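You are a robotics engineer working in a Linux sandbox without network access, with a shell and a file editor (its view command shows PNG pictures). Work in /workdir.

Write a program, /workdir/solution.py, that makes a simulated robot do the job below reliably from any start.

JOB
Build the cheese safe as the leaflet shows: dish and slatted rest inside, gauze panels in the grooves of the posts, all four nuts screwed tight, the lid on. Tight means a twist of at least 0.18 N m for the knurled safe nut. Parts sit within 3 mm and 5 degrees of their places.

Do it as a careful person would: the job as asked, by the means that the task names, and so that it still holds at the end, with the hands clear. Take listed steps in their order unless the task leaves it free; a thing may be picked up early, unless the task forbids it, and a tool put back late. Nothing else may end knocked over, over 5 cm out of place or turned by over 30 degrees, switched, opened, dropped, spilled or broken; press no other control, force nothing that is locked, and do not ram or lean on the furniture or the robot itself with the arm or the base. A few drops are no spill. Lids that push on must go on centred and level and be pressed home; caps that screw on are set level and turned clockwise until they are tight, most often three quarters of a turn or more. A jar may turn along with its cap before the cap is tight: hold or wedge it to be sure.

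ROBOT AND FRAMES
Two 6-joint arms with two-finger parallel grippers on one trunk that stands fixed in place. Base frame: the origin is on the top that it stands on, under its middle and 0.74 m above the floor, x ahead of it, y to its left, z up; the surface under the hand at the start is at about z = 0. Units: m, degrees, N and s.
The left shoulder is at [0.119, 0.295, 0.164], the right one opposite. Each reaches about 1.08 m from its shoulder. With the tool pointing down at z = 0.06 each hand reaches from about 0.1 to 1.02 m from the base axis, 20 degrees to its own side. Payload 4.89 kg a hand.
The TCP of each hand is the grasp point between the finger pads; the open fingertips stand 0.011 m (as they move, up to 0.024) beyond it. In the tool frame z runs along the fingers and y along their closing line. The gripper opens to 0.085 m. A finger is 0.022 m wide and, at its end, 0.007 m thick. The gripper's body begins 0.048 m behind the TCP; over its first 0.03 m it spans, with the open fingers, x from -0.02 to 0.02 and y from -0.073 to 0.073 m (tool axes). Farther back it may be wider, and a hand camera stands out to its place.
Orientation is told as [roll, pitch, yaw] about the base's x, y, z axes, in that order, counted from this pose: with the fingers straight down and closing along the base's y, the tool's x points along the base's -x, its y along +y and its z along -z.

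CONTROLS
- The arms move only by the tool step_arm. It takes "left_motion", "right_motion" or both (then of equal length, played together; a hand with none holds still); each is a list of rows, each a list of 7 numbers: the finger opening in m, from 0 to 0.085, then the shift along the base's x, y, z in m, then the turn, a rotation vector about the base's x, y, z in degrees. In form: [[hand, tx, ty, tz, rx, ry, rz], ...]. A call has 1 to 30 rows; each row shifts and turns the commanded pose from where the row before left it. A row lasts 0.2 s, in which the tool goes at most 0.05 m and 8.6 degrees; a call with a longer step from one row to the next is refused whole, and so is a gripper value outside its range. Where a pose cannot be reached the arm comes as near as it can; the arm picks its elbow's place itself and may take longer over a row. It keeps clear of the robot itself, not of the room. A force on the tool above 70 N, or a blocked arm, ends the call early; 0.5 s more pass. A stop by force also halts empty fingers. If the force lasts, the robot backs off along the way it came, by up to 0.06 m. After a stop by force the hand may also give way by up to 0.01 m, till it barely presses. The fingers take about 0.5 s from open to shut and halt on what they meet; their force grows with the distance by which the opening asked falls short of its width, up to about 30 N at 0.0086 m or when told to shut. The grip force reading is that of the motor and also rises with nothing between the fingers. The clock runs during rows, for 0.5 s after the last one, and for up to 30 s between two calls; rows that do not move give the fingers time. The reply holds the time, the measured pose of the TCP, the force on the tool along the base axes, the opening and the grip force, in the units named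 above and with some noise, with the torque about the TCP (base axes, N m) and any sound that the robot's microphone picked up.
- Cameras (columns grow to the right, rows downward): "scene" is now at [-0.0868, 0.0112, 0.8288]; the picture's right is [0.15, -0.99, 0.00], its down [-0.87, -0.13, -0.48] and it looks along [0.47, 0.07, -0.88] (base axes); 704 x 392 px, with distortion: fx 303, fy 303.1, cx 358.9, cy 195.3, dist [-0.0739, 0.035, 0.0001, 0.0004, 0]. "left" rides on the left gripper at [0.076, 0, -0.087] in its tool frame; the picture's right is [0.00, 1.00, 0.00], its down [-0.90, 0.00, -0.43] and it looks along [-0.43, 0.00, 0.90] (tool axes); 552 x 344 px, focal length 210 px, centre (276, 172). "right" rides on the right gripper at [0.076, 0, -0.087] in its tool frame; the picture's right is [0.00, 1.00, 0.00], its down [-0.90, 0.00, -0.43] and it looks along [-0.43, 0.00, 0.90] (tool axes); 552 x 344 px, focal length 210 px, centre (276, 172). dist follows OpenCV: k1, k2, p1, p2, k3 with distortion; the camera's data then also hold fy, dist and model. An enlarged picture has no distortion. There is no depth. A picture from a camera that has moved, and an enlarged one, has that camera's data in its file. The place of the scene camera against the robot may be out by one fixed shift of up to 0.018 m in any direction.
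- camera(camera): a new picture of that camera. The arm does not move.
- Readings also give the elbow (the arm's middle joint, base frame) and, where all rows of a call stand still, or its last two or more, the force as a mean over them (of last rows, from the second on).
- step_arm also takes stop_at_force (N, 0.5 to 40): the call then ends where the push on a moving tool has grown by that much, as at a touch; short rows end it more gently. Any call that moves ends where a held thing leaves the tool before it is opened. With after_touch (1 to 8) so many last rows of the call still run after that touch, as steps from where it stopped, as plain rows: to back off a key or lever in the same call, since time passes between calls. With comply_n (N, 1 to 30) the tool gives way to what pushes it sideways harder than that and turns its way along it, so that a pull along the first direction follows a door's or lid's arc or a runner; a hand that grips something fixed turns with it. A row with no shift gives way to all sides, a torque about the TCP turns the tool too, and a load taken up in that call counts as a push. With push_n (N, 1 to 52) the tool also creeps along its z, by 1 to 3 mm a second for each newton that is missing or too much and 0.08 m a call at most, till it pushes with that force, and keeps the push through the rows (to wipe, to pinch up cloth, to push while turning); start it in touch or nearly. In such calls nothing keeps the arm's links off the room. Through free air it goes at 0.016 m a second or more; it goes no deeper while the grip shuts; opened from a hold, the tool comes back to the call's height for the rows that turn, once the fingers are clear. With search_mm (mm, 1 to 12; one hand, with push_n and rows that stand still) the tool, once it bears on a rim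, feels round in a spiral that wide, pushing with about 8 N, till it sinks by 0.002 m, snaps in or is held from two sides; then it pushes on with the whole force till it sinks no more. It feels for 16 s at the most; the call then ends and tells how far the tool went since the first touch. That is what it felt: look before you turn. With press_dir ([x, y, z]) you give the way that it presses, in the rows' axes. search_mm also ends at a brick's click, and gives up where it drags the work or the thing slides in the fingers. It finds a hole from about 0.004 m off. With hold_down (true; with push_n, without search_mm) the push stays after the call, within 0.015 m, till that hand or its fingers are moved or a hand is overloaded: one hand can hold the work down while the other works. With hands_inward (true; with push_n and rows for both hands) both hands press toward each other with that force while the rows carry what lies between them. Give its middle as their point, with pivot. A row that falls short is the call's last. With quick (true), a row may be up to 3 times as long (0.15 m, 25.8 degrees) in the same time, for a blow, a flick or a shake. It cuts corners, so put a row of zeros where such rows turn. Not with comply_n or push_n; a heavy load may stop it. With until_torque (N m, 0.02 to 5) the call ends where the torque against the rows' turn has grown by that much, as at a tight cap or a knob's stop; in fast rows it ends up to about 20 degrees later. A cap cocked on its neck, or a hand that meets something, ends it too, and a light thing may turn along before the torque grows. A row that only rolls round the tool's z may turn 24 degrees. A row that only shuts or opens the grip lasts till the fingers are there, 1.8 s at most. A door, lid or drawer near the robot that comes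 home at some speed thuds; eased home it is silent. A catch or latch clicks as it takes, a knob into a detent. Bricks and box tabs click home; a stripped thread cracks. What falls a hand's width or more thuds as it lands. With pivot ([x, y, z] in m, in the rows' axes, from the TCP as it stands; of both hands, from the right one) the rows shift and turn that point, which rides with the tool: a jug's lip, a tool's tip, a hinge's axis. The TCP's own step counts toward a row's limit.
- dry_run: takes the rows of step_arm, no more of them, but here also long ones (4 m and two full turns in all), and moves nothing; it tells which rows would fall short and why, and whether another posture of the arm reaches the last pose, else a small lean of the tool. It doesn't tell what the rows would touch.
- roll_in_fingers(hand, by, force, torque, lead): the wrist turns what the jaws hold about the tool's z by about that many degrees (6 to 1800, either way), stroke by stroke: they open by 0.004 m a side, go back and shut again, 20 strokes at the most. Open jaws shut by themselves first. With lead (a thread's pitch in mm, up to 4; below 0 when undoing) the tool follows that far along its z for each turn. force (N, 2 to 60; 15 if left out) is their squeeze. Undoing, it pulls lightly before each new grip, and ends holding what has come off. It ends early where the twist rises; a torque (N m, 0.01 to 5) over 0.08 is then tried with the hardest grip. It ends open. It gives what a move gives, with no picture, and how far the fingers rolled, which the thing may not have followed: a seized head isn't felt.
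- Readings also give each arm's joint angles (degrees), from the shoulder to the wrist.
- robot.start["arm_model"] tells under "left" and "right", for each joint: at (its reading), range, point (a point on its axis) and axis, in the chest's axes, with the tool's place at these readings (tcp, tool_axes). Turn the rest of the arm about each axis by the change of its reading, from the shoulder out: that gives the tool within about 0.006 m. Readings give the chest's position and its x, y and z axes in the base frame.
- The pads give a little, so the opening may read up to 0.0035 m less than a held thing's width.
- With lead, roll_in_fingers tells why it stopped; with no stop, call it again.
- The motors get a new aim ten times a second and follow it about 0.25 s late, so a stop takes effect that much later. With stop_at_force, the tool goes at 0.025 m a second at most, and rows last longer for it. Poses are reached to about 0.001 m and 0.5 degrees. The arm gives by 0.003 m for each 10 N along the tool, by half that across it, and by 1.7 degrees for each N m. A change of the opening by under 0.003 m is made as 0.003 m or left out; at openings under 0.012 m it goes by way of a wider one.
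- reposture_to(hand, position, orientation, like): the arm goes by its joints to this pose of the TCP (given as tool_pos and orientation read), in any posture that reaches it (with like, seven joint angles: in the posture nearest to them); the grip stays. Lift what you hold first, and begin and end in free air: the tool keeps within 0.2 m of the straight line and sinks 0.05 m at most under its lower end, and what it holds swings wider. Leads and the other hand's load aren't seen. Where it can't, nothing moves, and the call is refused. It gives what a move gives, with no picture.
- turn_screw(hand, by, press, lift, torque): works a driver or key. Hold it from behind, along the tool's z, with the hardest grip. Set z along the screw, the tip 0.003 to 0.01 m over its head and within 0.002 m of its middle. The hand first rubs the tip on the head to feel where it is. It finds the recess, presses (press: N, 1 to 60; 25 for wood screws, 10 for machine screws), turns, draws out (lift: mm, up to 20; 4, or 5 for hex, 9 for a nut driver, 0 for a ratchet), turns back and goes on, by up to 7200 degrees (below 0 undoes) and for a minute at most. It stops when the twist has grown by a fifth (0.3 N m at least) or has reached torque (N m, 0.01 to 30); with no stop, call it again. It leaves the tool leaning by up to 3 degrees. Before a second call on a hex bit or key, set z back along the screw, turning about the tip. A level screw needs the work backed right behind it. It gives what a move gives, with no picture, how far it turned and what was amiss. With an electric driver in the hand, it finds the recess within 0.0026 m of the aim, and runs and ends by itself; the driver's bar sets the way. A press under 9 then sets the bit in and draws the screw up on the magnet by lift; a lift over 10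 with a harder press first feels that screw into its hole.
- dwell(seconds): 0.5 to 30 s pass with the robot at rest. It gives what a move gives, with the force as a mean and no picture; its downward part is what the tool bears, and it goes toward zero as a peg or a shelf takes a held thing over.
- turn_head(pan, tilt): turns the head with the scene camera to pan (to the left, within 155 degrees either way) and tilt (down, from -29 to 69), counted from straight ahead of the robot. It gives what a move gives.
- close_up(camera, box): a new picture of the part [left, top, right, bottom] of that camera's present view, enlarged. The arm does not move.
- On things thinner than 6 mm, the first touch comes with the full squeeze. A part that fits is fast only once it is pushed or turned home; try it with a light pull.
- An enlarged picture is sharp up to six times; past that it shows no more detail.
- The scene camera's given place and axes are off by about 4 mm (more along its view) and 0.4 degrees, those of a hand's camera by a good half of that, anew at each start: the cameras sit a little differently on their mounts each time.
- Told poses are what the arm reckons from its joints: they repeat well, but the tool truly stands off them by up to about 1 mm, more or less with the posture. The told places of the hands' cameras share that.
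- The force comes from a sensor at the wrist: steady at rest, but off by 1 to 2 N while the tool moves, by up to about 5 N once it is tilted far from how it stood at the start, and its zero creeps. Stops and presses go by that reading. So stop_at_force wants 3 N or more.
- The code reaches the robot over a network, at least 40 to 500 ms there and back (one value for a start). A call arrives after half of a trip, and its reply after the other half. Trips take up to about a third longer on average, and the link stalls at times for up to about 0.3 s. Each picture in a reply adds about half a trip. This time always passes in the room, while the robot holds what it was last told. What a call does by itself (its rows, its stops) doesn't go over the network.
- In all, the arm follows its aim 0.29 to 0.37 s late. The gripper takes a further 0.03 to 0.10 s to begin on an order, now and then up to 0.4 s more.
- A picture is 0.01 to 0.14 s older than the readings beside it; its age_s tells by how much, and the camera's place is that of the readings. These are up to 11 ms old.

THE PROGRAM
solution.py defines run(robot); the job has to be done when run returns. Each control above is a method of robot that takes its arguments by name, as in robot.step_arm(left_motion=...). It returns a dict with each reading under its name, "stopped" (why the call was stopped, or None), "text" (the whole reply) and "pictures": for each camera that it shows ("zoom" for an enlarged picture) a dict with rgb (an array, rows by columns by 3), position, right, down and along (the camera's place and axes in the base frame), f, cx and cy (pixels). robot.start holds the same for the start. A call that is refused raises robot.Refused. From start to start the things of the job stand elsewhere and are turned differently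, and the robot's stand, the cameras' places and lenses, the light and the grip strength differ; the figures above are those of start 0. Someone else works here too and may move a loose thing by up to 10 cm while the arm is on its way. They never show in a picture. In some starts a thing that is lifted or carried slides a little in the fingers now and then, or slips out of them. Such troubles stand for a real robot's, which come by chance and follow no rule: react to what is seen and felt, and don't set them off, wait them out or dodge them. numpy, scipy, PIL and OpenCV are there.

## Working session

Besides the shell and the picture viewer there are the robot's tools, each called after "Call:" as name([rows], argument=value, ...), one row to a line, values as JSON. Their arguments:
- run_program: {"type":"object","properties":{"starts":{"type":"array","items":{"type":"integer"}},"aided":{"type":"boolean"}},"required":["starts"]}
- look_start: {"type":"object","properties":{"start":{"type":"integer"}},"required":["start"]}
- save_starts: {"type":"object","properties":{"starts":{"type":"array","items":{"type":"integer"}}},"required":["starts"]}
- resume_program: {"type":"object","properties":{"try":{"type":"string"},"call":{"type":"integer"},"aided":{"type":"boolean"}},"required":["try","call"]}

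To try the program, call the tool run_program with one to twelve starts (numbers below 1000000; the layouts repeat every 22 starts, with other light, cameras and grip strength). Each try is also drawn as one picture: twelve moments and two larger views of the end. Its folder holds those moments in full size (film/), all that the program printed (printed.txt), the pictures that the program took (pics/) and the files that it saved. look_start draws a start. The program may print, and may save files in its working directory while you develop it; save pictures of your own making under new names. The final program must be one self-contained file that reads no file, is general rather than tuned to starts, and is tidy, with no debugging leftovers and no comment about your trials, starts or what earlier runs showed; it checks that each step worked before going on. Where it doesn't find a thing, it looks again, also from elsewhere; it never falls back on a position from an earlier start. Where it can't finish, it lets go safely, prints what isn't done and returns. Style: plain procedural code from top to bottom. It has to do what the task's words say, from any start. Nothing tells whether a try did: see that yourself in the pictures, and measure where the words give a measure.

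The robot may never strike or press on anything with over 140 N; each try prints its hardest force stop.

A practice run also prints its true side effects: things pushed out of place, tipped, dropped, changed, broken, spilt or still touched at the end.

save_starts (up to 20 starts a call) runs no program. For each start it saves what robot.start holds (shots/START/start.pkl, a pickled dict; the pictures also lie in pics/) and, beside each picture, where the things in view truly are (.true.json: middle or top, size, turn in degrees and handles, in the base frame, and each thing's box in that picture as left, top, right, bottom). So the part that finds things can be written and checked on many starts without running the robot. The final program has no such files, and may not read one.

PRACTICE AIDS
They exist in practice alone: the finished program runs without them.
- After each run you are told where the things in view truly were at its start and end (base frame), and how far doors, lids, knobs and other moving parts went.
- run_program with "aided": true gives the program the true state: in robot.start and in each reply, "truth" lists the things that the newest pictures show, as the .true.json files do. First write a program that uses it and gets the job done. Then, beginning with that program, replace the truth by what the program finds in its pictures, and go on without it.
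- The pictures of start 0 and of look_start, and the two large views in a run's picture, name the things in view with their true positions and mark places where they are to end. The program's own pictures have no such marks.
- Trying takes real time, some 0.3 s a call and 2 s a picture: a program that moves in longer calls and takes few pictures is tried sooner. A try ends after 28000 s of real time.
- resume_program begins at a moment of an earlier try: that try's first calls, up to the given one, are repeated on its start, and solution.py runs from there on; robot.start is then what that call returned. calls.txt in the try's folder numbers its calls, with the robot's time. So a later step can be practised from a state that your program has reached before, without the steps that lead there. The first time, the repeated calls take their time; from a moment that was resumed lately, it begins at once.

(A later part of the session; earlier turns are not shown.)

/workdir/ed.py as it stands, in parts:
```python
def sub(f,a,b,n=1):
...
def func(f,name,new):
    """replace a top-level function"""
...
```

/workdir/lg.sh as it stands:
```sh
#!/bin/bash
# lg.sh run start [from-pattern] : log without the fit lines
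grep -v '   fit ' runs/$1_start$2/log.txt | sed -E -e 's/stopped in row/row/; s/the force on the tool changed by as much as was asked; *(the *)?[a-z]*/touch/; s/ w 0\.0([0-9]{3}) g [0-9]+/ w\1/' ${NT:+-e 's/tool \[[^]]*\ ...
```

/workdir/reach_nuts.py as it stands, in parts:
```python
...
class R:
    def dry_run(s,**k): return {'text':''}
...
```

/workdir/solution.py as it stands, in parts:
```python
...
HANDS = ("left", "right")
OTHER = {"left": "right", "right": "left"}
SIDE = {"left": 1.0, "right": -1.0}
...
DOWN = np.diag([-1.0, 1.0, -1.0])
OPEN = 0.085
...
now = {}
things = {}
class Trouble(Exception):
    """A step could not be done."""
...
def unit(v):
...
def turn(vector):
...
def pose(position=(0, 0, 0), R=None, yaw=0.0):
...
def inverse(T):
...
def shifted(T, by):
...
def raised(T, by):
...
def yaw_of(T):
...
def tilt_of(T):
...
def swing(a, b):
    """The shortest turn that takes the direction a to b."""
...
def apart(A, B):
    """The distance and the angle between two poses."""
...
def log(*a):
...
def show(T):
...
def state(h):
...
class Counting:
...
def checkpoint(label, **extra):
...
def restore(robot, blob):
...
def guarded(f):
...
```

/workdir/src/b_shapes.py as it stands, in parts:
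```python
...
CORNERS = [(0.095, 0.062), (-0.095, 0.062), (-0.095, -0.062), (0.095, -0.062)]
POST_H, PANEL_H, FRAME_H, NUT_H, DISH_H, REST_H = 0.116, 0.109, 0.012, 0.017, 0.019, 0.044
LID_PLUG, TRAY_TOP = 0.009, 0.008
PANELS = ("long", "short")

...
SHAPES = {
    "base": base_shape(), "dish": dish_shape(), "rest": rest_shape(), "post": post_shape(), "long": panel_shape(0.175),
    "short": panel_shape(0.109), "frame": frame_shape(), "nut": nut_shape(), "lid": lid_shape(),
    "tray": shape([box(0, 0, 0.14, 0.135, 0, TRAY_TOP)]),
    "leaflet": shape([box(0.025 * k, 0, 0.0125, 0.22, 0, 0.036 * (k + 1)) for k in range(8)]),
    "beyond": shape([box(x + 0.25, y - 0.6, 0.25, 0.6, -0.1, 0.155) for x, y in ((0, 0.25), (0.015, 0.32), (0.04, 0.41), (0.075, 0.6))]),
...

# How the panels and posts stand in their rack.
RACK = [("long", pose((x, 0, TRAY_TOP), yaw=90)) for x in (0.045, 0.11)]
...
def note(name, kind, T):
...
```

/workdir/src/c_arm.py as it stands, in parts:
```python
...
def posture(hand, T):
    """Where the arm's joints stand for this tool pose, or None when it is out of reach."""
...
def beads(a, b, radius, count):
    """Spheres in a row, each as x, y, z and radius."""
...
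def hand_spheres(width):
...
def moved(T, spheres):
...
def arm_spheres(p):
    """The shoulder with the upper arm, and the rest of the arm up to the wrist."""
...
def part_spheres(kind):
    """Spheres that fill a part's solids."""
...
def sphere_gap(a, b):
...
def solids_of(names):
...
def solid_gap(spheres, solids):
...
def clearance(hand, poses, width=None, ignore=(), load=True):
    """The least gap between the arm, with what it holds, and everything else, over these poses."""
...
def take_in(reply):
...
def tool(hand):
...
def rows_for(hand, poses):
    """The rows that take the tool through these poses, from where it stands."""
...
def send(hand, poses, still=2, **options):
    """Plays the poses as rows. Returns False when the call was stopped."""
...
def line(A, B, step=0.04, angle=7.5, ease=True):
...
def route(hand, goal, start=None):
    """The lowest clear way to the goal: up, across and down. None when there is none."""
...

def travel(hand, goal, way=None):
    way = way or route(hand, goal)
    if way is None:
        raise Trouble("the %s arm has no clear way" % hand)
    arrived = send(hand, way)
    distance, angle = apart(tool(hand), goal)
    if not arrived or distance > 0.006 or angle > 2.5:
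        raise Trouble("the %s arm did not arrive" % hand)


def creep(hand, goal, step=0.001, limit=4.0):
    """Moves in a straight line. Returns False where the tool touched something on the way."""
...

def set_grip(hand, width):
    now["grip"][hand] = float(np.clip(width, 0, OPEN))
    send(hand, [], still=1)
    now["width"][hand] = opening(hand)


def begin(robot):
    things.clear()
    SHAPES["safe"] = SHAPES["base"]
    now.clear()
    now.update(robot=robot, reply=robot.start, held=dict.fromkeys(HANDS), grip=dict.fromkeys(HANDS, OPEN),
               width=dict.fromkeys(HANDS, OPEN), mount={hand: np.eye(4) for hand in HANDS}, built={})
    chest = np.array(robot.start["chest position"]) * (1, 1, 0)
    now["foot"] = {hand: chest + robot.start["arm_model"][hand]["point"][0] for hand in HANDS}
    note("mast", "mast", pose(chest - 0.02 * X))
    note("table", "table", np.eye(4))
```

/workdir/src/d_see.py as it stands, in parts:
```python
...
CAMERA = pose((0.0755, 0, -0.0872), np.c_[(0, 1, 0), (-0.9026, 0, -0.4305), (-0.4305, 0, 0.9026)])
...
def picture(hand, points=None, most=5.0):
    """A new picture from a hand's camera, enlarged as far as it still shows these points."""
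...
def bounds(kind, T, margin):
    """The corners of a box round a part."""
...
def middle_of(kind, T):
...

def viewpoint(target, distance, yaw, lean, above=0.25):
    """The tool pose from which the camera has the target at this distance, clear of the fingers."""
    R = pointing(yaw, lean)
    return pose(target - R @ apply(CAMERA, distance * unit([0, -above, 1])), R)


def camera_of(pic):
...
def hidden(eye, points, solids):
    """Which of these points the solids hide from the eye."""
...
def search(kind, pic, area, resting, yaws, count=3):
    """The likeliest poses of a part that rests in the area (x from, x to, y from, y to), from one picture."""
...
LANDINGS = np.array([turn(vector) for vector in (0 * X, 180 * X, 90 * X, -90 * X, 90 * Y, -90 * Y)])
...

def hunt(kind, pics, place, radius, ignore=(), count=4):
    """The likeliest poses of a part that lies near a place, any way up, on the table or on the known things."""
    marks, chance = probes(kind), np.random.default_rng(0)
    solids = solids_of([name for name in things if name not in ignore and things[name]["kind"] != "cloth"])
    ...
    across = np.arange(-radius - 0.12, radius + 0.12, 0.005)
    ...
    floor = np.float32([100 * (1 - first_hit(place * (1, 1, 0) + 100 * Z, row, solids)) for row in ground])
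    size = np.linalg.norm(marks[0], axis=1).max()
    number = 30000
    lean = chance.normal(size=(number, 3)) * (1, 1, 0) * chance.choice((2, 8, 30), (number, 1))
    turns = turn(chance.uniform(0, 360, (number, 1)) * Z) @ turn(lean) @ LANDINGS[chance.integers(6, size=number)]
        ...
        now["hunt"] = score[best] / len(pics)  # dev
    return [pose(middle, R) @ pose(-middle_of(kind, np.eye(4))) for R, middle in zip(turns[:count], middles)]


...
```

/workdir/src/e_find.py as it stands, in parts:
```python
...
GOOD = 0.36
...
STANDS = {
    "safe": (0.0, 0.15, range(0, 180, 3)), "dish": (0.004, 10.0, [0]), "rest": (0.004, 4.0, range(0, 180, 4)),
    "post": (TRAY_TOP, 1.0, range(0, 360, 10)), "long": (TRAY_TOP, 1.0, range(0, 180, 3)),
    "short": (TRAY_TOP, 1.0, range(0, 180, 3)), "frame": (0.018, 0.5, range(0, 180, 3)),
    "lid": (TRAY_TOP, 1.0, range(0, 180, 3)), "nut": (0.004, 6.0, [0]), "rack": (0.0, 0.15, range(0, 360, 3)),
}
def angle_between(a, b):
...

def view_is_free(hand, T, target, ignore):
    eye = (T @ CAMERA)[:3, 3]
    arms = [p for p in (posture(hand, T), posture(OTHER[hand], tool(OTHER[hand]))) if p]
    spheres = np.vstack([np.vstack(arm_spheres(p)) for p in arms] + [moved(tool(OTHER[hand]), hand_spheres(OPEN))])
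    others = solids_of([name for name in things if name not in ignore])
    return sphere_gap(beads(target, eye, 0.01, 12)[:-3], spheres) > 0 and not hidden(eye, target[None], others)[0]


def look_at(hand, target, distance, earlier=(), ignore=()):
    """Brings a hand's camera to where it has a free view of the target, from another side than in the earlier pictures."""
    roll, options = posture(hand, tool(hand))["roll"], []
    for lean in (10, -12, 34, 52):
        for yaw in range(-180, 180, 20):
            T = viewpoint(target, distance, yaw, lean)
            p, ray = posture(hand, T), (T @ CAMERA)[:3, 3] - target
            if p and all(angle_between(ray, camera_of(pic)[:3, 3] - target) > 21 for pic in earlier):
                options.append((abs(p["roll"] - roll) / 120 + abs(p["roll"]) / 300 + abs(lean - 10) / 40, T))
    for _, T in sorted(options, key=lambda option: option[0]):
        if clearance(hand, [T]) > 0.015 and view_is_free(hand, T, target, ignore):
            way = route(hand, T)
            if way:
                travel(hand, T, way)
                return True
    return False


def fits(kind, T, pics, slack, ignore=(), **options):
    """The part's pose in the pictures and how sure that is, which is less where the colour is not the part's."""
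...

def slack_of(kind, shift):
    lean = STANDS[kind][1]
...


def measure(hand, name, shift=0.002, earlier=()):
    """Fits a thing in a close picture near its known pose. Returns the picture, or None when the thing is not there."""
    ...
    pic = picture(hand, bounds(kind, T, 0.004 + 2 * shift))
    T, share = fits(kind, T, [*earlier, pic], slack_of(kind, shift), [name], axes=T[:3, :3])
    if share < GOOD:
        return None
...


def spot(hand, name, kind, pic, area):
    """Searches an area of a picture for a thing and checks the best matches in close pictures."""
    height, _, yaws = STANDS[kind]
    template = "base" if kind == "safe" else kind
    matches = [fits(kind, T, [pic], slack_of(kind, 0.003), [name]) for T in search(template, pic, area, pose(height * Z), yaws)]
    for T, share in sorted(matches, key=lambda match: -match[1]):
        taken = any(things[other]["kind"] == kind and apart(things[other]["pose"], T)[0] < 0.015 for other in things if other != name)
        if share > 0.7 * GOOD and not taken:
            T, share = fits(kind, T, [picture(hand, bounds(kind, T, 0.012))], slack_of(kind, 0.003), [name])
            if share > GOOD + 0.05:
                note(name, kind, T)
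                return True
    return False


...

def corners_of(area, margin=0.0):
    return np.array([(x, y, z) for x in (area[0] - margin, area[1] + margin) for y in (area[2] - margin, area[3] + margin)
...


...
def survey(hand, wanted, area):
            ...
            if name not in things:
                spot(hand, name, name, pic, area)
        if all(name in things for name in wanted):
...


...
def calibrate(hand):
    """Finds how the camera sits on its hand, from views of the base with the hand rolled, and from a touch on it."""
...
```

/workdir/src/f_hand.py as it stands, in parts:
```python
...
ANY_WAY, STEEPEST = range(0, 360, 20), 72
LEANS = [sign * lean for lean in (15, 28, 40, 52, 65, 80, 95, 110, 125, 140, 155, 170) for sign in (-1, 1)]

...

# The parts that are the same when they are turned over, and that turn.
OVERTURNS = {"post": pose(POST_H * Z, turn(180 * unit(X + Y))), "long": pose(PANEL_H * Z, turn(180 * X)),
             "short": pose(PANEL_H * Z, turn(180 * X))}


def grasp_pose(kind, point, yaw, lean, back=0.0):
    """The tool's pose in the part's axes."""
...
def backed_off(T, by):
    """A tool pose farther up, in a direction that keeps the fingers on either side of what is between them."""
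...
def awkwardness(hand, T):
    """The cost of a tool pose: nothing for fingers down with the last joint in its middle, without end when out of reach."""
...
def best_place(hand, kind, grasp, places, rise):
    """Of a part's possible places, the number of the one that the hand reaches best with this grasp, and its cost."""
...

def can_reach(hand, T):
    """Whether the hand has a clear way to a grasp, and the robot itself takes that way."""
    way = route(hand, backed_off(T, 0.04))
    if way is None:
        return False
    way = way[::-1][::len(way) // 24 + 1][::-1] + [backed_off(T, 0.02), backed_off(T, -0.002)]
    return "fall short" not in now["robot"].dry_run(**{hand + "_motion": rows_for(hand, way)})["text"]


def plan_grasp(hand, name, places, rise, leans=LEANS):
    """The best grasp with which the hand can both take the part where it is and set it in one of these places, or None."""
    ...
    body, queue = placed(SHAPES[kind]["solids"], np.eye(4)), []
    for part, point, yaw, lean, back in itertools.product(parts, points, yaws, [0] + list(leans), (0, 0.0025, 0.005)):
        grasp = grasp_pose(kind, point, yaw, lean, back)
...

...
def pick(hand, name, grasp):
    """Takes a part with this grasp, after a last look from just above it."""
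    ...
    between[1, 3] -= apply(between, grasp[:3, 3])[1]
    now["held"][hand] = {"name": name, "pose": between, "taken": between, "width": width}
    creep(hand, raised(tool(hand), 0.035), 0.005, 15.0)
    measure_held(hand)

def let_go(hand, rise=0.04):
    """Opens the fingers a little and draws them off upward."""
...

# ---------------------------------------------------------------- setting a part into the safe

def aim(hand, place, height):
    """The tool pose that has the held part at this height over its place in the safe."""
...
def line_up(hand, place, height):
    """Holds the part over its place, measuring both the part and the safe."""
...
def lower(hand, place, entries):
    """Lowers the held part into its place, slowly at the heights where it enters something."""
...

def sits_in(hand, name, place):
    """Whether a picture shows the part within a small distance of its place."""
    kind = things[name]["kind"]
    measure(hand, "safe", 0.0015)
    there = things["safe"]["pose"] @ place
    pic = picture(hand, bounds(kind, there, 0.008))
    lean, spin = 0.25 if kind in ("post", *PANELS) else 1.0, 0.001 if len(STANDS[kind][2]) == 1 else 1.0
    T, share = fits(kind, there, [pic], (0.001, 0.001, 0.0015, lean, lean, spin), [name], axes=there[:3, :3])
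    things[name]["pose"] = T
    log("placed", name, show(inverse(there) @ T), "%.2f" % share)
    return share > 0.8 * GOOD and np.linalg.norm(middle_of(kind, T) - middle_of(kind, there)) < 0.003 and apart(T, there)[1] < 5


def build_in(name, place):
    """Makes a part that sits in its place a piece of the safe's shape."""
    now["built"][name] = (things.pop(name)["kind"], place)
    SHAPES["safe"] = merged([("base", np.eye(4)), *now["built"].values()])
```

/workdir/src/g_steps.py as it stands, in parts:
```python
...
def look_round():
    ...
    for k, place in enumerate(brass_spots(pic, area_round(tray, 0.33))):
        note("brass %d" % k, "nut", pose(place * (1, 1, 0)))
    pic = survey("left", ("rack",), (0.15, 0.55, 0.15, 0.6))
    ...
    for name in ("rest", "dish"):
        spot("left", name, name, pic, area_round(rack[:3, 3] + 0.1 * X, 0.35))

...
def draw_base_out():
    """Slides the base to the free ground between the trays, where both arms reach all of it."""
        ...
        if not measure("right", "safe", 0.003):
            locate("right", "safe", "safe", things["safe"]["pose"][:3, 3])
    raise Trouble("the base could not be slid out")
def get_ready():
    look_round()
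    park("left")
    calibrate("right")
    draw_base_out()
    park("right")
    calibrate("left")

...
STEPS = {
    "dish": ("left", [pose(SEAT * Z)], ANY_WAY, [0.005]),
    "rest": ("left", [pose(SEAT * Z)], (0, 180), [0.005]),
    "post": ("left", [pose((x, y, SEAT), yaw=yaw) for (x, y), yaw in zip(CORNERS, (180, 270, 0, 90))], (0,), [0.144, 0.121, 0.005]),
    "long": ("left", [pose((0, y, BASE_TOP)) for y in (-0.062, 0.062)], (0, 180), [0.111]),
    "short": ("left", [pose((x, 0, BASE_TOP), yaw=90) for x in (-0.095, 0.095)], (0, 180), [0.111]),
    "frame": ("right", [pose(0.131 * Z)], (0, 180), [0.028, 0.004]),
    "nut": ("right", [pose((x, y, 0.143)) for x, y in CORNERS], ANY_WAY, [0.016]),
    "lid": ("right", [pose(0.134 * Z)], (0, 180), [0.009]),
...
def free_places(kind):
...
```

```bash
cd /workdir && cp -r src src_022 && python3 - <<'EOF'
from ed import *
# ---- shapes
sub('b_shapes.py','PANELS = ("long", "short")','PANELS, ROUND = ("long", "short"), ("dish", "nut")')
sub('b_shapes.py','''# How the panels and posts stand''','''# The parts that are the same when they are turned over, and that turn.
OVERTURNS = {"post": pose(POST_H * Z, turn(180 * unit(X + Y))), "long": pose(PANEL_H * Z, turn(180 * X)),
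             "short": pose(PANEL_H * Z, turn(180 * X)), "frame": pose(FRAME_H * Z, turn(180 * X))}

# How the panels and posts stand''')
sub('f_hand.py','''# The parts that are the same when they are turned over, and that turn.
OVERTURNS = {"post": pose(POST_H * Z, turn(180 * unit(X + Y))), "long": pose(PANEL_H * Z, turn(180 * X)),
             "short": pose(PANEL_H * Z, turn(180 * X))}

''','')
# ---- arm
sub('c_arm.py','''def travel(hand''','''def is_taken(hand, way):
    """Whether the robot itself would take this way to its end."""
    way = way[::-1][::len(way) // 28 + 1][::-1]
    return "fall short" not in now["robot"].dry_run(**{hand + "_motion": rows_for(hand, way)})["text"]


def travel(hand''')
sub('c_arm.py','''def set_grip(hand''','''def lift_clear(hand):
    """Raises the hand, and what it holds, straight up until it is free of everything."""
    heights = np.arange(0.035, 0.2, 0.02)
    rise = next((h for h in heights if clearance(hand, [raised(tool(hand), h)]) > 0.002), heights[0])
    creep(hand, raised(tool(hand), rise), 0.005, 15.0)


def park(hand):
    """Takes an arm out of the other's way, as far to its own side as its shoulder may swing."""
    middle = (things["rack"]["pose"][1, 3] + things["tray"]["pose"][1, 3]) / 2
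    for aside in (0.4, 0.35, 0.3, 0.25, 0.2, 0.15):
        goal = pose((0.5, middle + SIDE[hand] * aside, 0.37), DOWN)
        way = clearance(hand, [goal]) > 0.015 and route(hand, goal)
        if way:
            return travel(hand, goal, way)


def work_with(hand):
    if now["working"] != hand:
        park(OTHER[hand])
        now["working"] = hand


def set_grip(hand''')
sub('c_arm.py','built={})','built={}, working=None)')
func('g_steps.py','park','')
# ---- seeing
sub('d_see.py','def hunt(kind, pics, place, radius, ignore=(), count=4):\n    """The likeliest poses of','def hunt(kind, pics, place, radius, ignore):\n    """The likeliest pose of')
sub('d_see.py','''    return [pose(middle, R) @ pose(-middle_of(kind, np.eye(4))) for R, middle in zip(turns[:count], middles)]''','''    return pose(middles[0], turns[0]) @ pose(-middle_of(kind, np.eye(4)))''')
sub('d_see.py','''    size = np.linalg.norm(marks[0], axis=1).max()
    number = 30000
''','''    size, number = size_of(kind), 30000
''')
sub('d_see.py','''def viewpoint(''','''def size_of(kind):
    """The radius of a sphere round a part."""
    return np.linalg.norm(SHAPES[kind]["points"] - middle_of(kind, np.eye(4)), axis=1).max()


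def viewpoint(''')
func('e_find.py','view_is_free','''
def view_is_free(hand, T, target, ignore):
    eye = (T @ CAMERA)[:3, 3]
    arms = [p for p in (posture(hand, T), posture(OTHER[hand], tool(OTHER[hand]))) if p]
    spheres = np.vstack([np.vstack(arm_spheres(p)) for p in arms] + [moved(tool(OTHER[hand]), hand_spheres(OPEN))])
    others = solids_of([name for name in things if name not in ignore])
    return sphere_gap(beads(target, eye, 0.01, 12)[:-3], spheres) > 0 and not hidden(eye, target[None], others)[0]
''')
func('e_find.py','look_at','''
def look_at(hand, target, distance, earlier=(), ignore=()):
    """Brings a hand's camera to where it sees the target, from another side than in the earlier pictures."""
    roll, options = posture(hand, tool(hand))["roll"], []
    for farther, lean, yaw in itertools.product((0, 0.05), (10, -12, 34, 52), range(-180, 180, 20)):
        T = viewpoint(target, distance + farther, yaw, lean)
        p, ray = posture(hand, T), (T @ CAMERA)[:3, 3] - target
        if p and all(angle_between(ray, camera_of(pic)[:3, 3] - target) > 21 for pic in earlier):
            cost = abs(p["roll"] - roll) / 120 + abs(p["roll"]) / 300 + abs(lean - 10) / 40 + 30 * farther
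            options.append((cost + 5 * (not view_is_free(hand, T, target, ignore)), T))
    for _, T in sorted(options, key=lambda option: option[0]):
        way = clearance(hand, [T]) > 0.015 and route(hand, T)
        if way and is_taken(hand, way):
            return send(hand, way)
    return False
''')
func('e_find.py','slack_of','''
def slack_of(kind, shift, lean):
    """How far the pose of a part that stands about upright may be off."""
    spin = 0.001 if kind in ROUND else min(np.degrees(shift / np.abs(SHAPES[kind]["points"][:, 0]).max()), 6)
    return shift, shift, min(shift, 0.0006 + 0.0006 * lean), lean, 0.1 if kind in PANELS else lean, spin
''')
sub('e_find.py','''    T, share = fits(kind, T, [*earlier, pic], slack_of(kind, shift), [name], axes=T[:3, :3])
''','''    slack = slack_of(kind, shift, 0.7 if kind in ROUND else STANDS[kind][1]) if tilt_of(T) < 5 else (0.0012,) * 3 + (0.7,) * 3
    T, share = fits(kind, T, [pic], slack, [name], axes=T[:3, :3])
''')
sub('e_find.py','def measure(hand, name, shift=0.002, earlier=()):','def measure(hand, name, shift):')
sub('e_find.py','''    height, _, yaws = STANDS[kind]
    template = "base" if kind == "safe" else kind
    matches = [fits(kind, T, [pic], slack_of(kind, 0.003), [name]) for T in search(template, pic, area, pose(height * Z), yaws)]
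    for T, share in sorted(matches, key=lambda match: -match[1]):
        taken = any(things[other]["kind"] == kind and apart(things[other]["pose"], T)[0] < 0.015 for other in things if other != name)
        if share > 0.7 * GOOD and not taken:
            T, share = fits(kind, T, [picture(hand, bounds(kind, T, 0.012))], slack_of(kind, 0.003), [name])
            if share > GOOD + 0.05:
                note(name, kind, T)
                return True
    return False
''','''    height, lean, yaws = STANDS[kind]
    slack = slack_of(kind, 0.003, lean)
    matches = [fits(kind, T, [pic], slack) for T in search(kind, pic, area, pose(height * Z), yaws)]
    for T, share in sorted(matches, key=lambda match: -match[1]):
        if share > 0.7 * GOOD:
            T, share = fits(kind, T, [picture(hand, bounds(kind, T, 0.012))], slack)
            if share > GOOD + 0.05:
                return note(kind, kind, T)
''')
sub('e_find.py','def spot(hand, name, kind, pic, area):\n    """Searches an area of a picture for a thing and','def spot(hand, kind, pic, area):\n    """Searches an area of a picture for an upright thing and')
sub('e_find.py','spot(hand, name, name, pic, area)','spot(hand, name, pic, area)')
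sub('g_steps.py','spot("left", name, name, pic','spot("left", name, pic')
func('e_find.py','corners_of','')
func('e_find.py','locate','''
def inspect(hand, name, kind, place, radius, distance):
    """Pictures a place from two sides. Returns the likeliest pose of a part there, and how sure that is."""
    corners, pics = place + (radius + 0.8 * size_of(kind)) * np.array(list(itertools.product((-1, 1), (-1, 1), (-0.3, 0.3)))), []
    for _ in range(2):
        if look_at(hand, place, distance, pics, [name]):
            pics.append(picture(hand, corners))
    if not pics:
        return None, 0.0
    T = hunt(kind, pics, place, radius, [name])
    for lean in (5, 2):
        T, share = fits(kind, T, pics, (0.002,) * 3 + (lean,) * 3, [name])
    if kind in OVERTURNS and T[2, 2] < 0:
        T = T @ OVERTURNS[kind]
    if kind in ROUND:
        T[:3, :3] = turn(np.degrees(np.arctan2(T[1, 2], T[0, 2])) * Z) @ turn(tilt_of(T) * Y)
    if tilt_of(T) < 6:
        level, level_share = fits(kind, pose(T[:3, 3], yaw=yaw_of(T)), pics, (0.002,) * 3 + (0.01, 0.01, 1), [name])
        T, share = (level, level_share) if level_share > share - 0.05 else (T, share)
    log("inspected", name, len(pics), show(T), "%.2f" % share, "hunt %.2f" % now["hunt"][0])
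    return T, share


def confirm(hand, name):
    """Looks closely at a thing that is thought to lie at its noted place, and forgets it when it is not there."""
    kind = things[name]["kind"]
    T, share = inspect(hand, name, kind, middle_of(kind, things[name]["pose"]), 0.02, 0.135 + 1.3 * size_of(kind))
    if share < GOOD + 0.06:
        del things[name]
        return False
    for other in [n for n in things if things[n]["kind"] == kind and apart(things[n]["pose"], T)[0] < 0.02]:
        del things[other]
    note(name, kind, T)
    return True


def locate(name, kind, near):
    """Looks for a thing round a place, and then over the table in ever wider circles."""
    things.pop(name, None)
    near = np.array([near[0], near[1], 0.03])
    cells = [np.array([x, y, 0.03]) for x in (0.12, 0.32, 0.52) for y in np.arange(-0.48, 0.7, 0.2)]
    cells = [cell for cell in sorted(cells, key=lambda cell: np.linalg.norm(cell - near)) if np.linalg.norm(cell - near) < 0.5]
    for place in [near] + cells:
        if now["working"] is None or SIDE[now["working"]] * place[1] < -0.12 and not any(now["held"].values()):
            work_with("left" if place[1] > 0 else "right")
        T, share = inspect(now["working"], name, kind, place, 0.13, 0.33)
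        if share > 0.7 * GOOD:
            note(name, kind, T)
            if confirm(now["working"], name):
                return
    raise Trouble("the %s was not found" % name)
''')
# ---- hand
func('f_hand.py','can_reach','''
def can_reach(hand, T):
    """Whether the hand has a clear way to a grasp."""
    way = route(hand, backed_off(T, 0.04))
    return way is not None and is_taken(hand, way + [backed_off(T, -0.002)])
''')
sub('f_hand.py','def plan_grasp(hand, name, places, rise, leans=LEANS):','def plan_grasp(hand, name, places, rise):')
sub('f_hand.py','[0] + list(leans)','LEANS')
sub('f_hand.py','LEANS = [sign','LEANS = [0] + [sign')
sub('f_hand.py','''"taken": between, "width": width}
    creep(hand, raised(tool(hand), 0.035), 0.005, 15.0)
''','''"taken": between, "width": width, "from": part}
    lift_clear(hand)
''')
sub('f_hand.py','''# ---------------------------------------------------------------- setting a part into the safe''','''def put_down(hand, T):
    """Sets the held part down at a pose outside the safe."""
    goal = T @ inverse(now["held"][hand]["pose"])
    travel(hand, raised(goal, 0.03))
    creep(hand, raised(goal, -0.004), 0.003, 4.0)
    let_go(hand)


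# ---------------------------------------------------------------- setting a part into the safe''')
func('f_hand.py','sits_in','''
def sits_in(hand, name, place):
    """Whether a picture, from here or from elsewhere, shows the part within a small distance of its place."""
    kind, pics = things[name]["kind"], []
    lean, spin = 0.25 if kind in ("post", *PANELS) else 1.0, 0.001 if kind in ROUND else 1.0
    for _ in range(3):
        measure(hand, "safe", 0.0015)
        there = things["safe"]["pose"] @ place
        pics.append(picture(hand, bounds(kind, there, 0.008)))
        T, share = fits(kind, there, pics[-1:], (0.001, 0.001, 0.002, lean, lean, spin), [name], axes=there[:3, :3])
        log("placed", name, show(inverse(there) @ T), "%.2f" % share)
        if share > GOOD and np.linalg.norm(middle_of(kind, T) - middle_of(kind, there)) < 0.003 and apart(T, there)[1] < 5:
            things[name]["pose"] = T
            return True
        if len(pics) == 3 or not look_at(hand, middle_of(kind, there), 0.14 + 1.3 * size_of(kind), pics, [name, "safe"]):
            return False
''')
sub('f_hand.py','''def build_in(''','''def screw_tight(hand, name, place):
    """Turns a nut that sits on its rod down onto the frame, until it is tight there."""
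    height, seat = NUT_REST, raised(place, -NUT_REST)
    grasps = [grasp_pose("nut", (0, 0, 0.0105), yaw, 0, 0.003) for yaw in ANY_WAY]
    grasp = min(grasps, key=lambda grasp: awkwardness(hand, things["safe"]["pose"] @ seat @ grasp))
    set_grip(hand, 0.042)
    for _ in range(8):
        travel(hand, raised(things["safe"]["pose"] @ seat @ grasp, height + 0.025))
        if not measure(hand, "safe", 0.002):
            raise Trouble("the safe is not where it was")
        goal = raised(things["safe"]["pose"] @ seat @ grasp, height)
        send(hand, line(tool(hand), raised(goal, 0.018)), still=0)
        creep(hand, goal, 0.004, 6.0)
        log("at nut", show(inverse(goal) @ tool(hand)), state(hand))
        reply = take_in(now["robot"].roll_in_fingers(hand=hand, by=900, force=15, torque=TIGHT, lead=1000 * PITCH))
        log("rolled", reply.get("fingers rolled"), reply["stopped"], show(inverse(goal) @ tool(hand)), state(hand), reply.get("sound") or "")
        height = max(height - PITCH * abs(reply["fingers rolled"]) / 360, 0.0)
        set_grip(hand, 0.042)
        send(hand, line(tool(hand), raised(tool(hand), 0.025), 0.015), still=1)
        things[name]["pose"] = raised(things["safe"]["pose"] @ seat, height)
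        if "torque asked for" in (reply["stopped"] or "") and sits_in(hand, name, seat):
            return seat
    raise Trouble("the %s did not get tight" % name)


def build_in(''')
sub('b_shapes.py','LID_PLUG, TRAY_TOP = 0.009, 0.008','LID_PLUG, TRAY_TOP = 0.009, 0.008\nPITCH, NUT_REST, TIGHT = 0.001, 0.0053, 0.28')
# ---- steps
sub('g_steps.py','locate("right", "safe", "safe", things["safe"]["pose"][:3, 3])','locate("safe", "safe", things["safe"]["pose"][:3, 3])')
sub('g_steps.py','''    park("left")
    calibrate("right")
    draw_base_out()
    park("right")
''','''    work_with("right")
    calibrate("right")
    draw_base_out()
    work_with("left")
''')
sub('g_steps.py','note("brass %d" % k, "nut"','note("nut %d" % k, "nut"')
sub('g_steps.py','[pose((x, y, 0.143)) for x, y in CORNERS], ANY_WAY, [0.016]','[pose((x, y, 0.143 + NUT_REST)) for x, y in CORNERS], ANY_WAY, [0.016 - NUT_REST]')
func('g_steps.py','set_in','''
def spare_places(name, landings):
    """Poses in which a part can rest on the free ground between the robot and the safe."""
    kind, places = things[name]["kind"], []
    others = solids_of([other for other in things if other not in (name, "table")])
    for x, y, yaw, R in itertools.product((0.18, 0.25), (0, -0.1, 0.1), range(0, 360, 45), landings):
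        T = pose(R=turn(yaw * Z) @ R)
        corners = bounds(kind, T, 0)
        T = shifted(T, (x, y + things["safe"]["pose"][1, 3], -corners[:, 2].min()) - corners.mean(0) * (1, 1, 0))
        if solid_gap(moved(T, part_spheres(kind)), others) > 0.02:
            places.append(T)
    return places


def take_for(name, places, rise):
    """Takes a part with a hand that can bring it to one of these places. Returns that hand and the place's number."""
    kind = things[name]["kind"]
    for hand in (STEPS[kind][0], OTHER[STEPS[kind][0]]):
        work_with(hand)
        grasp = plan_grasp(hand, name, places, rise) if places else None
        if grasp is not None:
            pick(hand, name, grasp)
            return hand, best_place(hand, kind, grasp, places, rise)[1]
    return None, None


def restack(name):
    """Sets a part that cannot go straight into the safe down anew: upright, or failing that on its side."""
    for landings in (LANDINGS[:1], LANDINGS[2:]):
        places = [] if things[name]["kind"] in PANELS else spare_places(name, landings)
        hand, number = take_for(name, places, 0.04)
        if hand:
            put_down(hand, places[number])
            return
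    if not things.pop("cloth", None):
        raise Trouble("no hand can take the %s" % name)


def set_in(name):
    """Takes a part from where it lies and sets it into a free place of the safe. Returns that place, or None."""
    kind = things[name]["kind"]
    places, entries = free_places(kind), STEPS[kind][3]
    hand, number = take_for(name, [things["safe"]["pose"] @ place for place in places], entries[0] + 0.03)
    if hand is None:
        return restack(name)
    place = places[number]
    for _ in range(3):
        line_up(hand, place, entries[0] + 0.014)
        checkpoint(name + " lined up", place=place)
        if lower(hand, place, entries):
            if kind == "lid":
                creep(hand, aim(hand, place, -0.008), 0.001, 12.0)
            let_go(hand)
            return place if sits_in(hand, name, place) else None
        creep(hand, aim(hand, place, entries[0] + 0.02), 0.005, 20.0)
    raise Trouble("the %s did not go in" % name)


def regain(name):
    """After a mishap: frees the hand and finds the safe again. Returns the part's place if it has ended up in one."""
    hand = now["working"]
    if now["held"][hand]:
        lift_clear(hand)
        put_down(hand, now["held"][hand]["from"])
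    set_grip(hand, 0.04)
    lift_clear(hand)
    if not (look_at(hand, middle_of("safe", things["safe"]["pose"]), 0.3, ignore=["safe", name]) and measure(hand, "safe", 0.004)):
        locate("safe", "safe", things["safe"]["pose"][:3, 3])
    last = inverse(things["safe"]["pose"]) @ things[name]["pose"]
    place = min(free_places(things[name]["kind"]), key=lambda place: np.dot(apart(place, last), (1, 1e-4)))
    return place if np.hypot(*(place - last)[:2, 3]) < 0.015 and sits_in(now["working"], name, place) else None


def next_part(kind):
    """The name of the next loose part of a kind, with its pose known."""
    hand = STEPS[kind][0]
    work_with(hand)
    for name in sorted((name for name in things if things[name]["kind"] == kind), key=lambda name: things[name]["pose"][1, 3]):
        if name in things and (kind not in ROUND or confirm(hand, name)):
            return name
    name = "%s %d" % (kind, 10 + len(now["built"]))
    locate(name, kind, things["rack"]["pose"][:3, 3] + 0.23 * X if hand == "left" else things["tray"]["pose"][:3, 3] - 0.2 * X)
    return name
''')
func('g_steps.py','install','''
def install(kind):
    """Sets one part of a kind into the safe, starting anew from wherever it is when something goes wrong."""
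    name = next_part(kind)
    for _ in range(7):
        try:
            place = set_in(name)
        except Trouble as trouble:
            log("TROUBLE", trouble)
            checkpoint("trouble " + name)
            if "no hand" in str(trouble):
                raise
            place = regain(name)
        if place is not None:
            build_in(name, screw_tight(now["working"], name, place) if kind == "nut" else place)
            checkpoint(name + " done")
            return
        locate(name, kind, middle_of(kind, things[name]["pose"]))
    raise Trouble("the %s could not be set in" % name)
''')
EOF
cat > src/z_run.py <<'EOF'


def finish():
    """Puts back what is still held and takes both hands clear."""
    for hand in sorted(HANDS, key=lambda hand: hand != now["working"]):
        try:
            if now["held"][hand]:
                lift_clear(hand)
                put_down(hand, now["held"][hand]["from"])
            if "rack" in things:
                park(hand)
        except (Trouble, now["robot"].Refused) as trouble:
            print("The %s hand could not be cleared: %s." % (hand, trouble))


def run(robot):
    robot = Counting(robot)  # dev
    begin(robot)
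    to_do = [kind for kind, (_, places, _, _) in STEPS.items() for _ in places]
    try:
        get_ready()
        checkpoint("ready")
        while to_do:
            install(to_do[0])
            to_do.pop(0)
        print("The cheese safe is built.")
    except (Trouble, robot.Refused) as trouble:
        log(traceback.format_exc())
        checkpoint("failed")
        print("Stopped because %s. Not yet in place: %s." % (trouble, ", ".join(to_do)))
    finish()
EOF
cat > exp/n2.py <<'EOF'
def run(robot):
    ex = restore(robot, BLOB)
    things["furniture"]["pose"] = pose(things["tray"]["pose"][:3, 3] + (0.335, 0.335, 0))
    now["working"] = "right"
    for n in [n for n in things if n.startswith("brass")]: things["nut" + n[5:]] = things.pop(n)
    def body():
        for kind in ["frame"] + 4 * ["nut"] + ["lid"]:
            install(kind)
    guarded(body)
EOF
CP=runs/019_start147/cp_392.pkl ./build.sh exp/n2.py; grep -n "fingers rolled" runs/021_start147/log.txt | head -2 | cut -c1-300; python3 -m pyflakes solution.py 2>/dev/null | head
```

```text
64: 796.7    >> None {'clock': 796.7, 'fingers rolled': 720.0, 'strokes': 6} tool [473.9 42.2 177.6 | -0.7 -0.7 49.9] F [0.2, 0.6, 0.4] T [-0.07, 0.06, 0.0] w 0.0412 g 0
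78:fingers rolled: 720.0
```

Call:
resume_program(try="019_start147", call=392)

```text
start 147: the program ran to its end; ended at 1664 s after 292 calls; force stops 0; side effects: none; picture: runs/024_start147/film.png
truly, at the start (base frame, m): cheese safe base middle [0.216, -0.039, 0.08], turned 122.0 degrees; grooved safe post middle [0.275, 0.384, 0.066], turned 90.0 degrees; grooved safe post middle [0.275, 0.318, 0.066], turned 90.0 degrees; grooved safe post middle [0.275, 0.252, 0.066], turned 90.0 degrees; long gauze panel middle [0.425, 0.285, 0.063], turned -90.0 degrees; long gauze panel middle [0.49, 0.285, 0.063], turned -90.0 degrees; short gauze panel middle [0.355, 0.354, 0.063], turned -90.0 degrees; short gauze panel middle [0.355, 0.216, 0.063], turned -90.0 degrees; little vinegar dish middle [0.563, 0.163, 0.018], turned 159.0 degrees; slatted cheese rest middle [0.627, 0.386, 0.026], turned -31.0 degrees; safe top frame middle [0.436, -0.385, 0.024], turned -90.0 degrees; cheese safe lid middle [0.292, -0.333, 0.03], turned -90.0 degrees; knurled safe nut middle [0.16, -0.379, 0.009], turned 120.0 degrees; knurled safe nut middle [0.275, -0.491, 0.017], turned 19.0 degrees; knurled safe nut middle [0.39, -0.236, 0.009], turned 86.0 degrees; knurled safe nut middle [0.321, -0.499, 0.017], turned -90.0 degrees
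truly, at the end (base frame, m): cheese safe base middle [0.407, -0.056, 0.08], turned 90.0 degrees; grooved safe post middle [0.345, 0.039, 0.073], turned -90.0 degrees; grooved safe post middle [0.469, 0.039, 0.073], turned -180.0 degrees; grooved safe post middle [0.469, -0.151, 0.073], turned 90.0 degrees; grooved safe post middle [0.345, -0.152, 0.073], turned 0.0 degrees; long gauze panel middle [0.469, -0.056, 0.076], turned -90.0 degrees; long gauze panel middle [0.345, -0.056, 0.076], turned -90.0 degrees; short gauze panel middle [0.407, -0.152, 0.076], turned -180.0 degrees; short gauze panel middle [0.407, 0.039, 0.076], turned 0.0 degrees; little vinegar dish middle [0.406, -0.056, 0.025], turned 109.0 degrees; slatted cheese rest middle [0.407, -0.056, 0.037], turned -90.0 degrees; safe top frame middle [0.406, -0.057, 0.137], turned 90.0 degrees; cheese safe lid middle [0.407, -0.056, 0.157], turned -90.0 degrees; knurled safe nut middle [0.469, -0.151, 0.151], turned 108.0 degrees; knurled safe nut middle [0.345, 0.039, 0.151], turned 94.0 degrees; knurled safe nut middle [0.345, -0.151, 0.151], turned 0.0 degrees
```

```bash
cd /workdir && NT=1 W=190 ./lg.sh 024 147 'frame done' | grep -v -E ' held |STOP.*touch|closed|CHECKPOINT.*lined'
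```

```text
 683.3 CHECKPOINT frame done call 420 wall 95 cpu 2
 691.4 inspected nut 2 2 [320.9 -498.3 8.6 | -0.0 0.0 117.4] 0.63 hunt 0.50
 691.4 plan nut 2 cost 0.42 [0.0 0.0 26.8 | 0.0 0.0 -160.0]
 704.5 at grasp nut 2 True [-0.2 -0.5 0.3 | -0.0 -0.1 0.0] F [0.3, 0.2, 0.5] T [-0.03, 0.06, 0.0] w375
 714.9 lined up [0.1 -0.4 24.8 | -0.0 -0.0 0.2] safe [410.2 -51.5 -0.2 | 0.1 -0.4 89.9]
 720.6 entry 11 radius 0.0018 True [0.2 -0.1 3.2 | -0.0 -0.0 -0.3] F [0.3, 0.2, -0.3] T [-0.01, 0.06, -0.01] w267
 722.1 seated True [-0.1 -0.4 0.4 | -0.1 0.1 0.2] F [1.5, 1.6, 0.8] T [-0.08, 0.08, 0.0] w267
 725.2 placed nut 2 [-0.3 -1.3 0.3 | 0.2 0.4 0.0] 0.72
 731.2 at nut [0.2 0.2 0.7 | 0.1 -0.0 -0.2] F [0.2, 0.3, 0.7] T [-0.02, 0.05, -0.01] w418
 792.0 rolled 900.0 None [0.4 0.7 3.9 | -0.7 0.1 0.3] F [0.3, 0.7, 0.1] T [-0.06, 0.07, -0.01] w412 
 798.8 at nut [0.3 0.2 0.4 | 0.2 -0.2 0.1] F [0.7, 0.3, 0.7] T [-0.01, 0.13, 0.0] w412
 861.4 rolled 900.0 None [-0.1 0.9 3.2 | 0.4 -0.2 0.1] F [0.7, 0.6, -0.1] T [-0.05, 0.12, 0.0] w412 
 868.2 at nut [-0.5 -0.3 -0.3 | 0.1 -0.0 -0.3] F [0.4, 0.4, 0.9] T [-0.04, 0.09, 0.0] w412
 904.8 rolled 392.0 the twist at the wrist rose to the torque asked for [-0.2 -0.1 0.3 | 0.4 -0.5 1.5] F [0.2, 0.4, 0.7] T [-0.02, 0.07, -0.02] w403 
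 907.1 placed nut 2 [-0.1 -1.5 -0.5 | 0.2 0.2 0.0] 0.68
 908.6 CHECKPOINT nut 2 done call 474 wall 976 cpu 10
 917.6 inspected nut 1 2 [275.0 -490.6 8.7 | -0.0 0.0 -43.6] 0.64 hunt 0.54
 917.6 plan nut 1 cost 1.02 [4.5 -1.6 28.2 | -0.0 15.0 -20.0]
 929.5 at grasp nut 1 True [0.3 -0.4 -0.2 | 0.1 0.3 -0.1] F [0.3, 0.5, 1.2] T [-0.08, 0.04, 0.04] w372
 940.8 lined up [0.2 -0.6 24.9 | -0.2 0.2 0.1] safe [409.7 -51.2 0.3 | 0.1 -0.6 90.6]
 946.5 entry 11 radius 0.0018 True [1.1 0.3 4.5 | -0.2 -0.3 -0.1] F [2.0, 3.2, 2.1] T [0.0, 0.07, -0.01] w267
 948.2 seated True [-0.0 0.7 -0.1 | -0.1 -0.2 -0.1] F [0.9, 1.2, 1.6] T [-0.05, 0.1, 0.01] w251
 951.4 placed nut 1 [1.3 0.1 0.4 | -0.2 0.1 0.0] 0.69
 957.9 at nut [-0.0 -0.0 -0.0 | -0.1 0.0 0.2] F [0.7, 0.6, 0.9] T [-0.04, 0.12, 0.01] w425
1019.2 rolled 900.0 None [-0.2 0.0 2.0 | -0.2 -0.1 0.4] F [1.1, 0.8, 0.9] T [-0.07, 0.19, 0.0] w384 
1026.7 at nut [0.3 0.2 -0.2 | 0.3 -0.1 0.0] F [1.2, 0.5, 0.4] T [-0.05, 0.2, -0.01] w425
1087.1 rolled 900.0 None [-0.1 0.3 3.0 | -0.3 -0.6 0.4] F [1.5, 0.8, 0.5] T [-0.1, 0.25, 0.0] w384 
1094.8 at nut [-0.1 -0.3 0.5 | 0.2 0.5 -0.4] F [1.4, 0.7, 0.9] T [-0.07, 0.22, 0.0] w425
1129.8 rolled 369.0 the twist at the wrist rose to the torque asked for [-1.0 -0.2 1.8 | 0.2 0.7 25.3] F [1.3, 0.7, 0.5] T [-0.07, 0.22, -0.01] w384 
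1132.2 placed nut 1 [1.3 0.1 -0.3 | -0.3 0.3 -0.0] 0.68
1133.8 CHECKPOINT nut 1 done call 528 wall 1743 cpu 17
1142.6 inspected nut 0 2 [159.6 -378.4 -0.4 | 0.0 -0.0 -16.0] 0.69 hunt 0.62
1142.6 plan nut 0 cost 2.07 [7.2 6.1 28.2 | 0.0 -28.0 -140.0]
1142.6 plan nut 0 cost 2.23 [12.7 4.6 26.7 | -0.0 40.0 20.0]
1142.6 plan nut 0 cost 2.25 [10.4 8.7 26.7 | 0.0 40.0 40.0]
1154.4 at grasp nut 0 True [0.2 0.7 -0.1 | -0.3 0.0 0.3] F [1.7, 0.0, 3.6] T [0.16, -0.11, -0.05] w384
1163.4 lined up [0.3 0.4 24.7 | 0.3 -0.1 0.2] safe [408.7 -52.7 -0.3 | -0.0 -0.3 90.8]
1168.5 entry 11 radius 0.0018 False [0.4 0.1 8.7 | -0.3 -0.0 -0.3] F [1.2, -0.1, 2.2] T [0.09, -0.12, -0.01] w267
1177.0 entry 11 radius 0.0024 False [-0.5 -0.3 4.3 | -0.3 0.3 0.1] F [0.4, -0.8, 3.7] T [0.16, -0.12, -0.06] w251
1178.3 seated True [-0.5 -0.3 4.3 | -0.3 0.3 0.1] F [0.6, -0.7, 3.7] T [0.16, -0.16, -0.07] w251
1183.6 lined up [-0.4 0.2 24.2 | -0.0 0.2 0.3] safe [408.7 -53.1 -0.3 | -0.0 -0.3 90.7]
1188.8 entry 11 radius 0.0018 False [-0.5 -0.1 7.8 | 0.0 -0.3 -0.2] F [1.5, -0.1, 3.5] T [0.12, -0.13, 0.0] w251
1196.7 entry 11 radius 0.0024 False [-0.2 -0.7 6.1 | -0.0 -0.0 0.2] F [-0.6, -0.6, 3.3] T [0.15, -0.19, -0.04] w251
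1200.0 seated True [-0.0 0.2 -0.5 | 0.2 -0.3 -0.3] F [0.8, 0.1, 3.3] T [0.13, -0.12, -0.04] w251
1203.2 placed nut 0 [0.3 1.5 2.1 | -0.1 -0.2 -0.0] 0.70
1210.5 at nut [1.1 0.1 0.7 | 0.2 -0.3 0.1] F [1.1, 0.6, 1.8] T [-0.06, 0.19, 0.0] w425
1271.7 rolled 900.0 None [-0.5 -0.7 3.6 | -0.6 -0.7 0.4] F [0.9, 0.2, 1.0] T [0.0, 0.17, 0.0] w391 
1279.2 at nut [-0.4 0.1 0.4 | 0.1 0.0 0.2] F [1.1, 0.5, 1.7] T [-0.05, 0.16, 0.01] w425
1340.5 rolled 900.0 None [-0.2 -0.8 1.8 | -0.9 0.6 0.4] F [0.5, 0.8, 1.2] T [-0.09, 0.09, 0.01] w384 
1347.4 at nut [-0.1 -0.7 0.4 | 0.1 -0.4 0.2] F [0.6, 0.2, 1.4] T [0.01, 0.1, 0.01] w425
1385.0 rolled 388.0 the twist at the wrist rose to the torque asked for [-1.1 -0.3 1.8 | 0.2 -0.2 -28.1] F [1.2, 0.2, 0.8] T [0.0, 0.18, -0.01] w384 
1387.3 placed nut 0 [-0.0 1.2 1.1 | 0.1 -0.2 -0.0] 0.67
1388.9 CHECKPOINT nut 0 done call 599 wall 2534 cpu 24
1398.2 inspected nut 3 2 [389.8 -234.9 0.0 | -0.0 0.0 163.5] 0.59 hunt 0.59
1398.2 plan nut 3 cost 1.31 [-0.8 4.7 28.2 | -0.0 -15.0 -80.0]
1408.6 at grasp nut 3 True [1.0 0.1 0.3 | -0.1 -0.4 -0.2] F [0.7, 0.0, 1.5] T [-0.01, 0.1, 0.05] w384
1417.8 lined up [0.4 0.7 25.1 | 0.0 -0.1 -0.4] safe [410.5 -55.2 0.4 | -0.2 -0.3 91.3]
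1423.0 entry 11 radius 0.0018 False [0.3 -1.0 8.6 | -0.3 -0.2 0.2] F [1.1, 0.9, 0.3] T [-0.04, 0.13, 0.01] w267
1431.3 entry 11 radius 0.0024 True [-0.2 0.0 4.2 | -0.0 0.0 0.1] F [-0.9, -1.4, 0.6] T [-0.08, 0.25, 0.03] w267
1433.0 seated True [0.3 -0.5 0.8 | -0.2 -0.0 0.1] F [1.8, 0.9, -2.2] T [-0.03, 0.2, 0.02] w267
1436.3 placed nut 3 [0.9 -1.0 1.5 | -0.2 -0.0 -0.0] 0.70
1442.8 at nut [-0.1 -0.6 0.3 | -0.3 0.2 -0.3] F [1.1, 0.4, 1.6] T [-0.04, 0.17, 0.01] w415
1503.6 rolled 900.0 None [0.0 0.5 1.9 | -0.8 0.5 0.1] F [1.3, 0.1, 1.1] T [0.02, 0.21, 0.0] w403 
1510.5 at nut [-0.0 0.6 0.1 | 0.1 0.2 -0.1] F [1.6, 0.3, 1.4] T [0.0, 0.26, 0.0] w403
1571.7 rolled 900.0 None [0.3 0.7 1.9 | -0.5 -0.5 0.4] F [0.6, 0.6, 1.1] T [-0.05, 0.1, 0.01] w384 
1578.7 at nut [-0.2 0.5 -0.1 | 0.0 -0.2 -0.0] F [0.5, 0.6, 1.6] T [-0.05, 0.09, 0.02] w425
1615.6 rolled 402.0 the twist at the wrist rose to the torque asked for [-0.5 1.0 3.1 | 0.0 -0.6 8.9] F [0.5, 0.0, 0.9] T [0.04, 0.08, -0.01] w381 
1618.5 placed nut 3 [0.9 -0.7 1.2 | -0.3 0.0 0.0] 0.70
1620.1 CHECKPOINT nut 3 done call 655 wall 3242 cpu 31
1620.1 plan lid cost 0.14 [0.0 0.0 49.8 | 0.0 0.0 -90.0]
1632.0 at grasp lid True [-1.0 1.1 -0.2 | 0.2 0.0 -0.4] F [0.3, -0.1, 1.4] T [0.05, 0.05, 0.01] w453
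1642.8 lined up [-0.5 0.1 22.7 | -0.1 -0.4 0.0] safe [406.7 -55.7 0.2 | -0.1 -0.1 90.1]
1647.9 entry 9 radius 0.0018 False [-0.5 0.0 7.2 | 0.2 0.0 0.0] F [1.0, 0.4, -0.6] T [-0.01, 0.15, 0.01] w260
1656.1 entry 9 radius 0.0024 True [0.0 -0.0 2.5 | -0.1 -0.1 0.0] F [1.5, -2.8, 0.8] T [-0.05, 0.12, 0.02] w260
1657.6 seated True [-0.0 -0.2 0.5 | -0.0 -0.3 0.0] F [0.8, -0.6, 2.3] T [0.01, 0.1, 0.03] w260
1662.8 placed lid [-0.2 0.0 1.0 | -0.2 0.0 -0.0] 0.75
1664.5 CHECKPOINT lid done call 684 wall 3369 cpu 32
```

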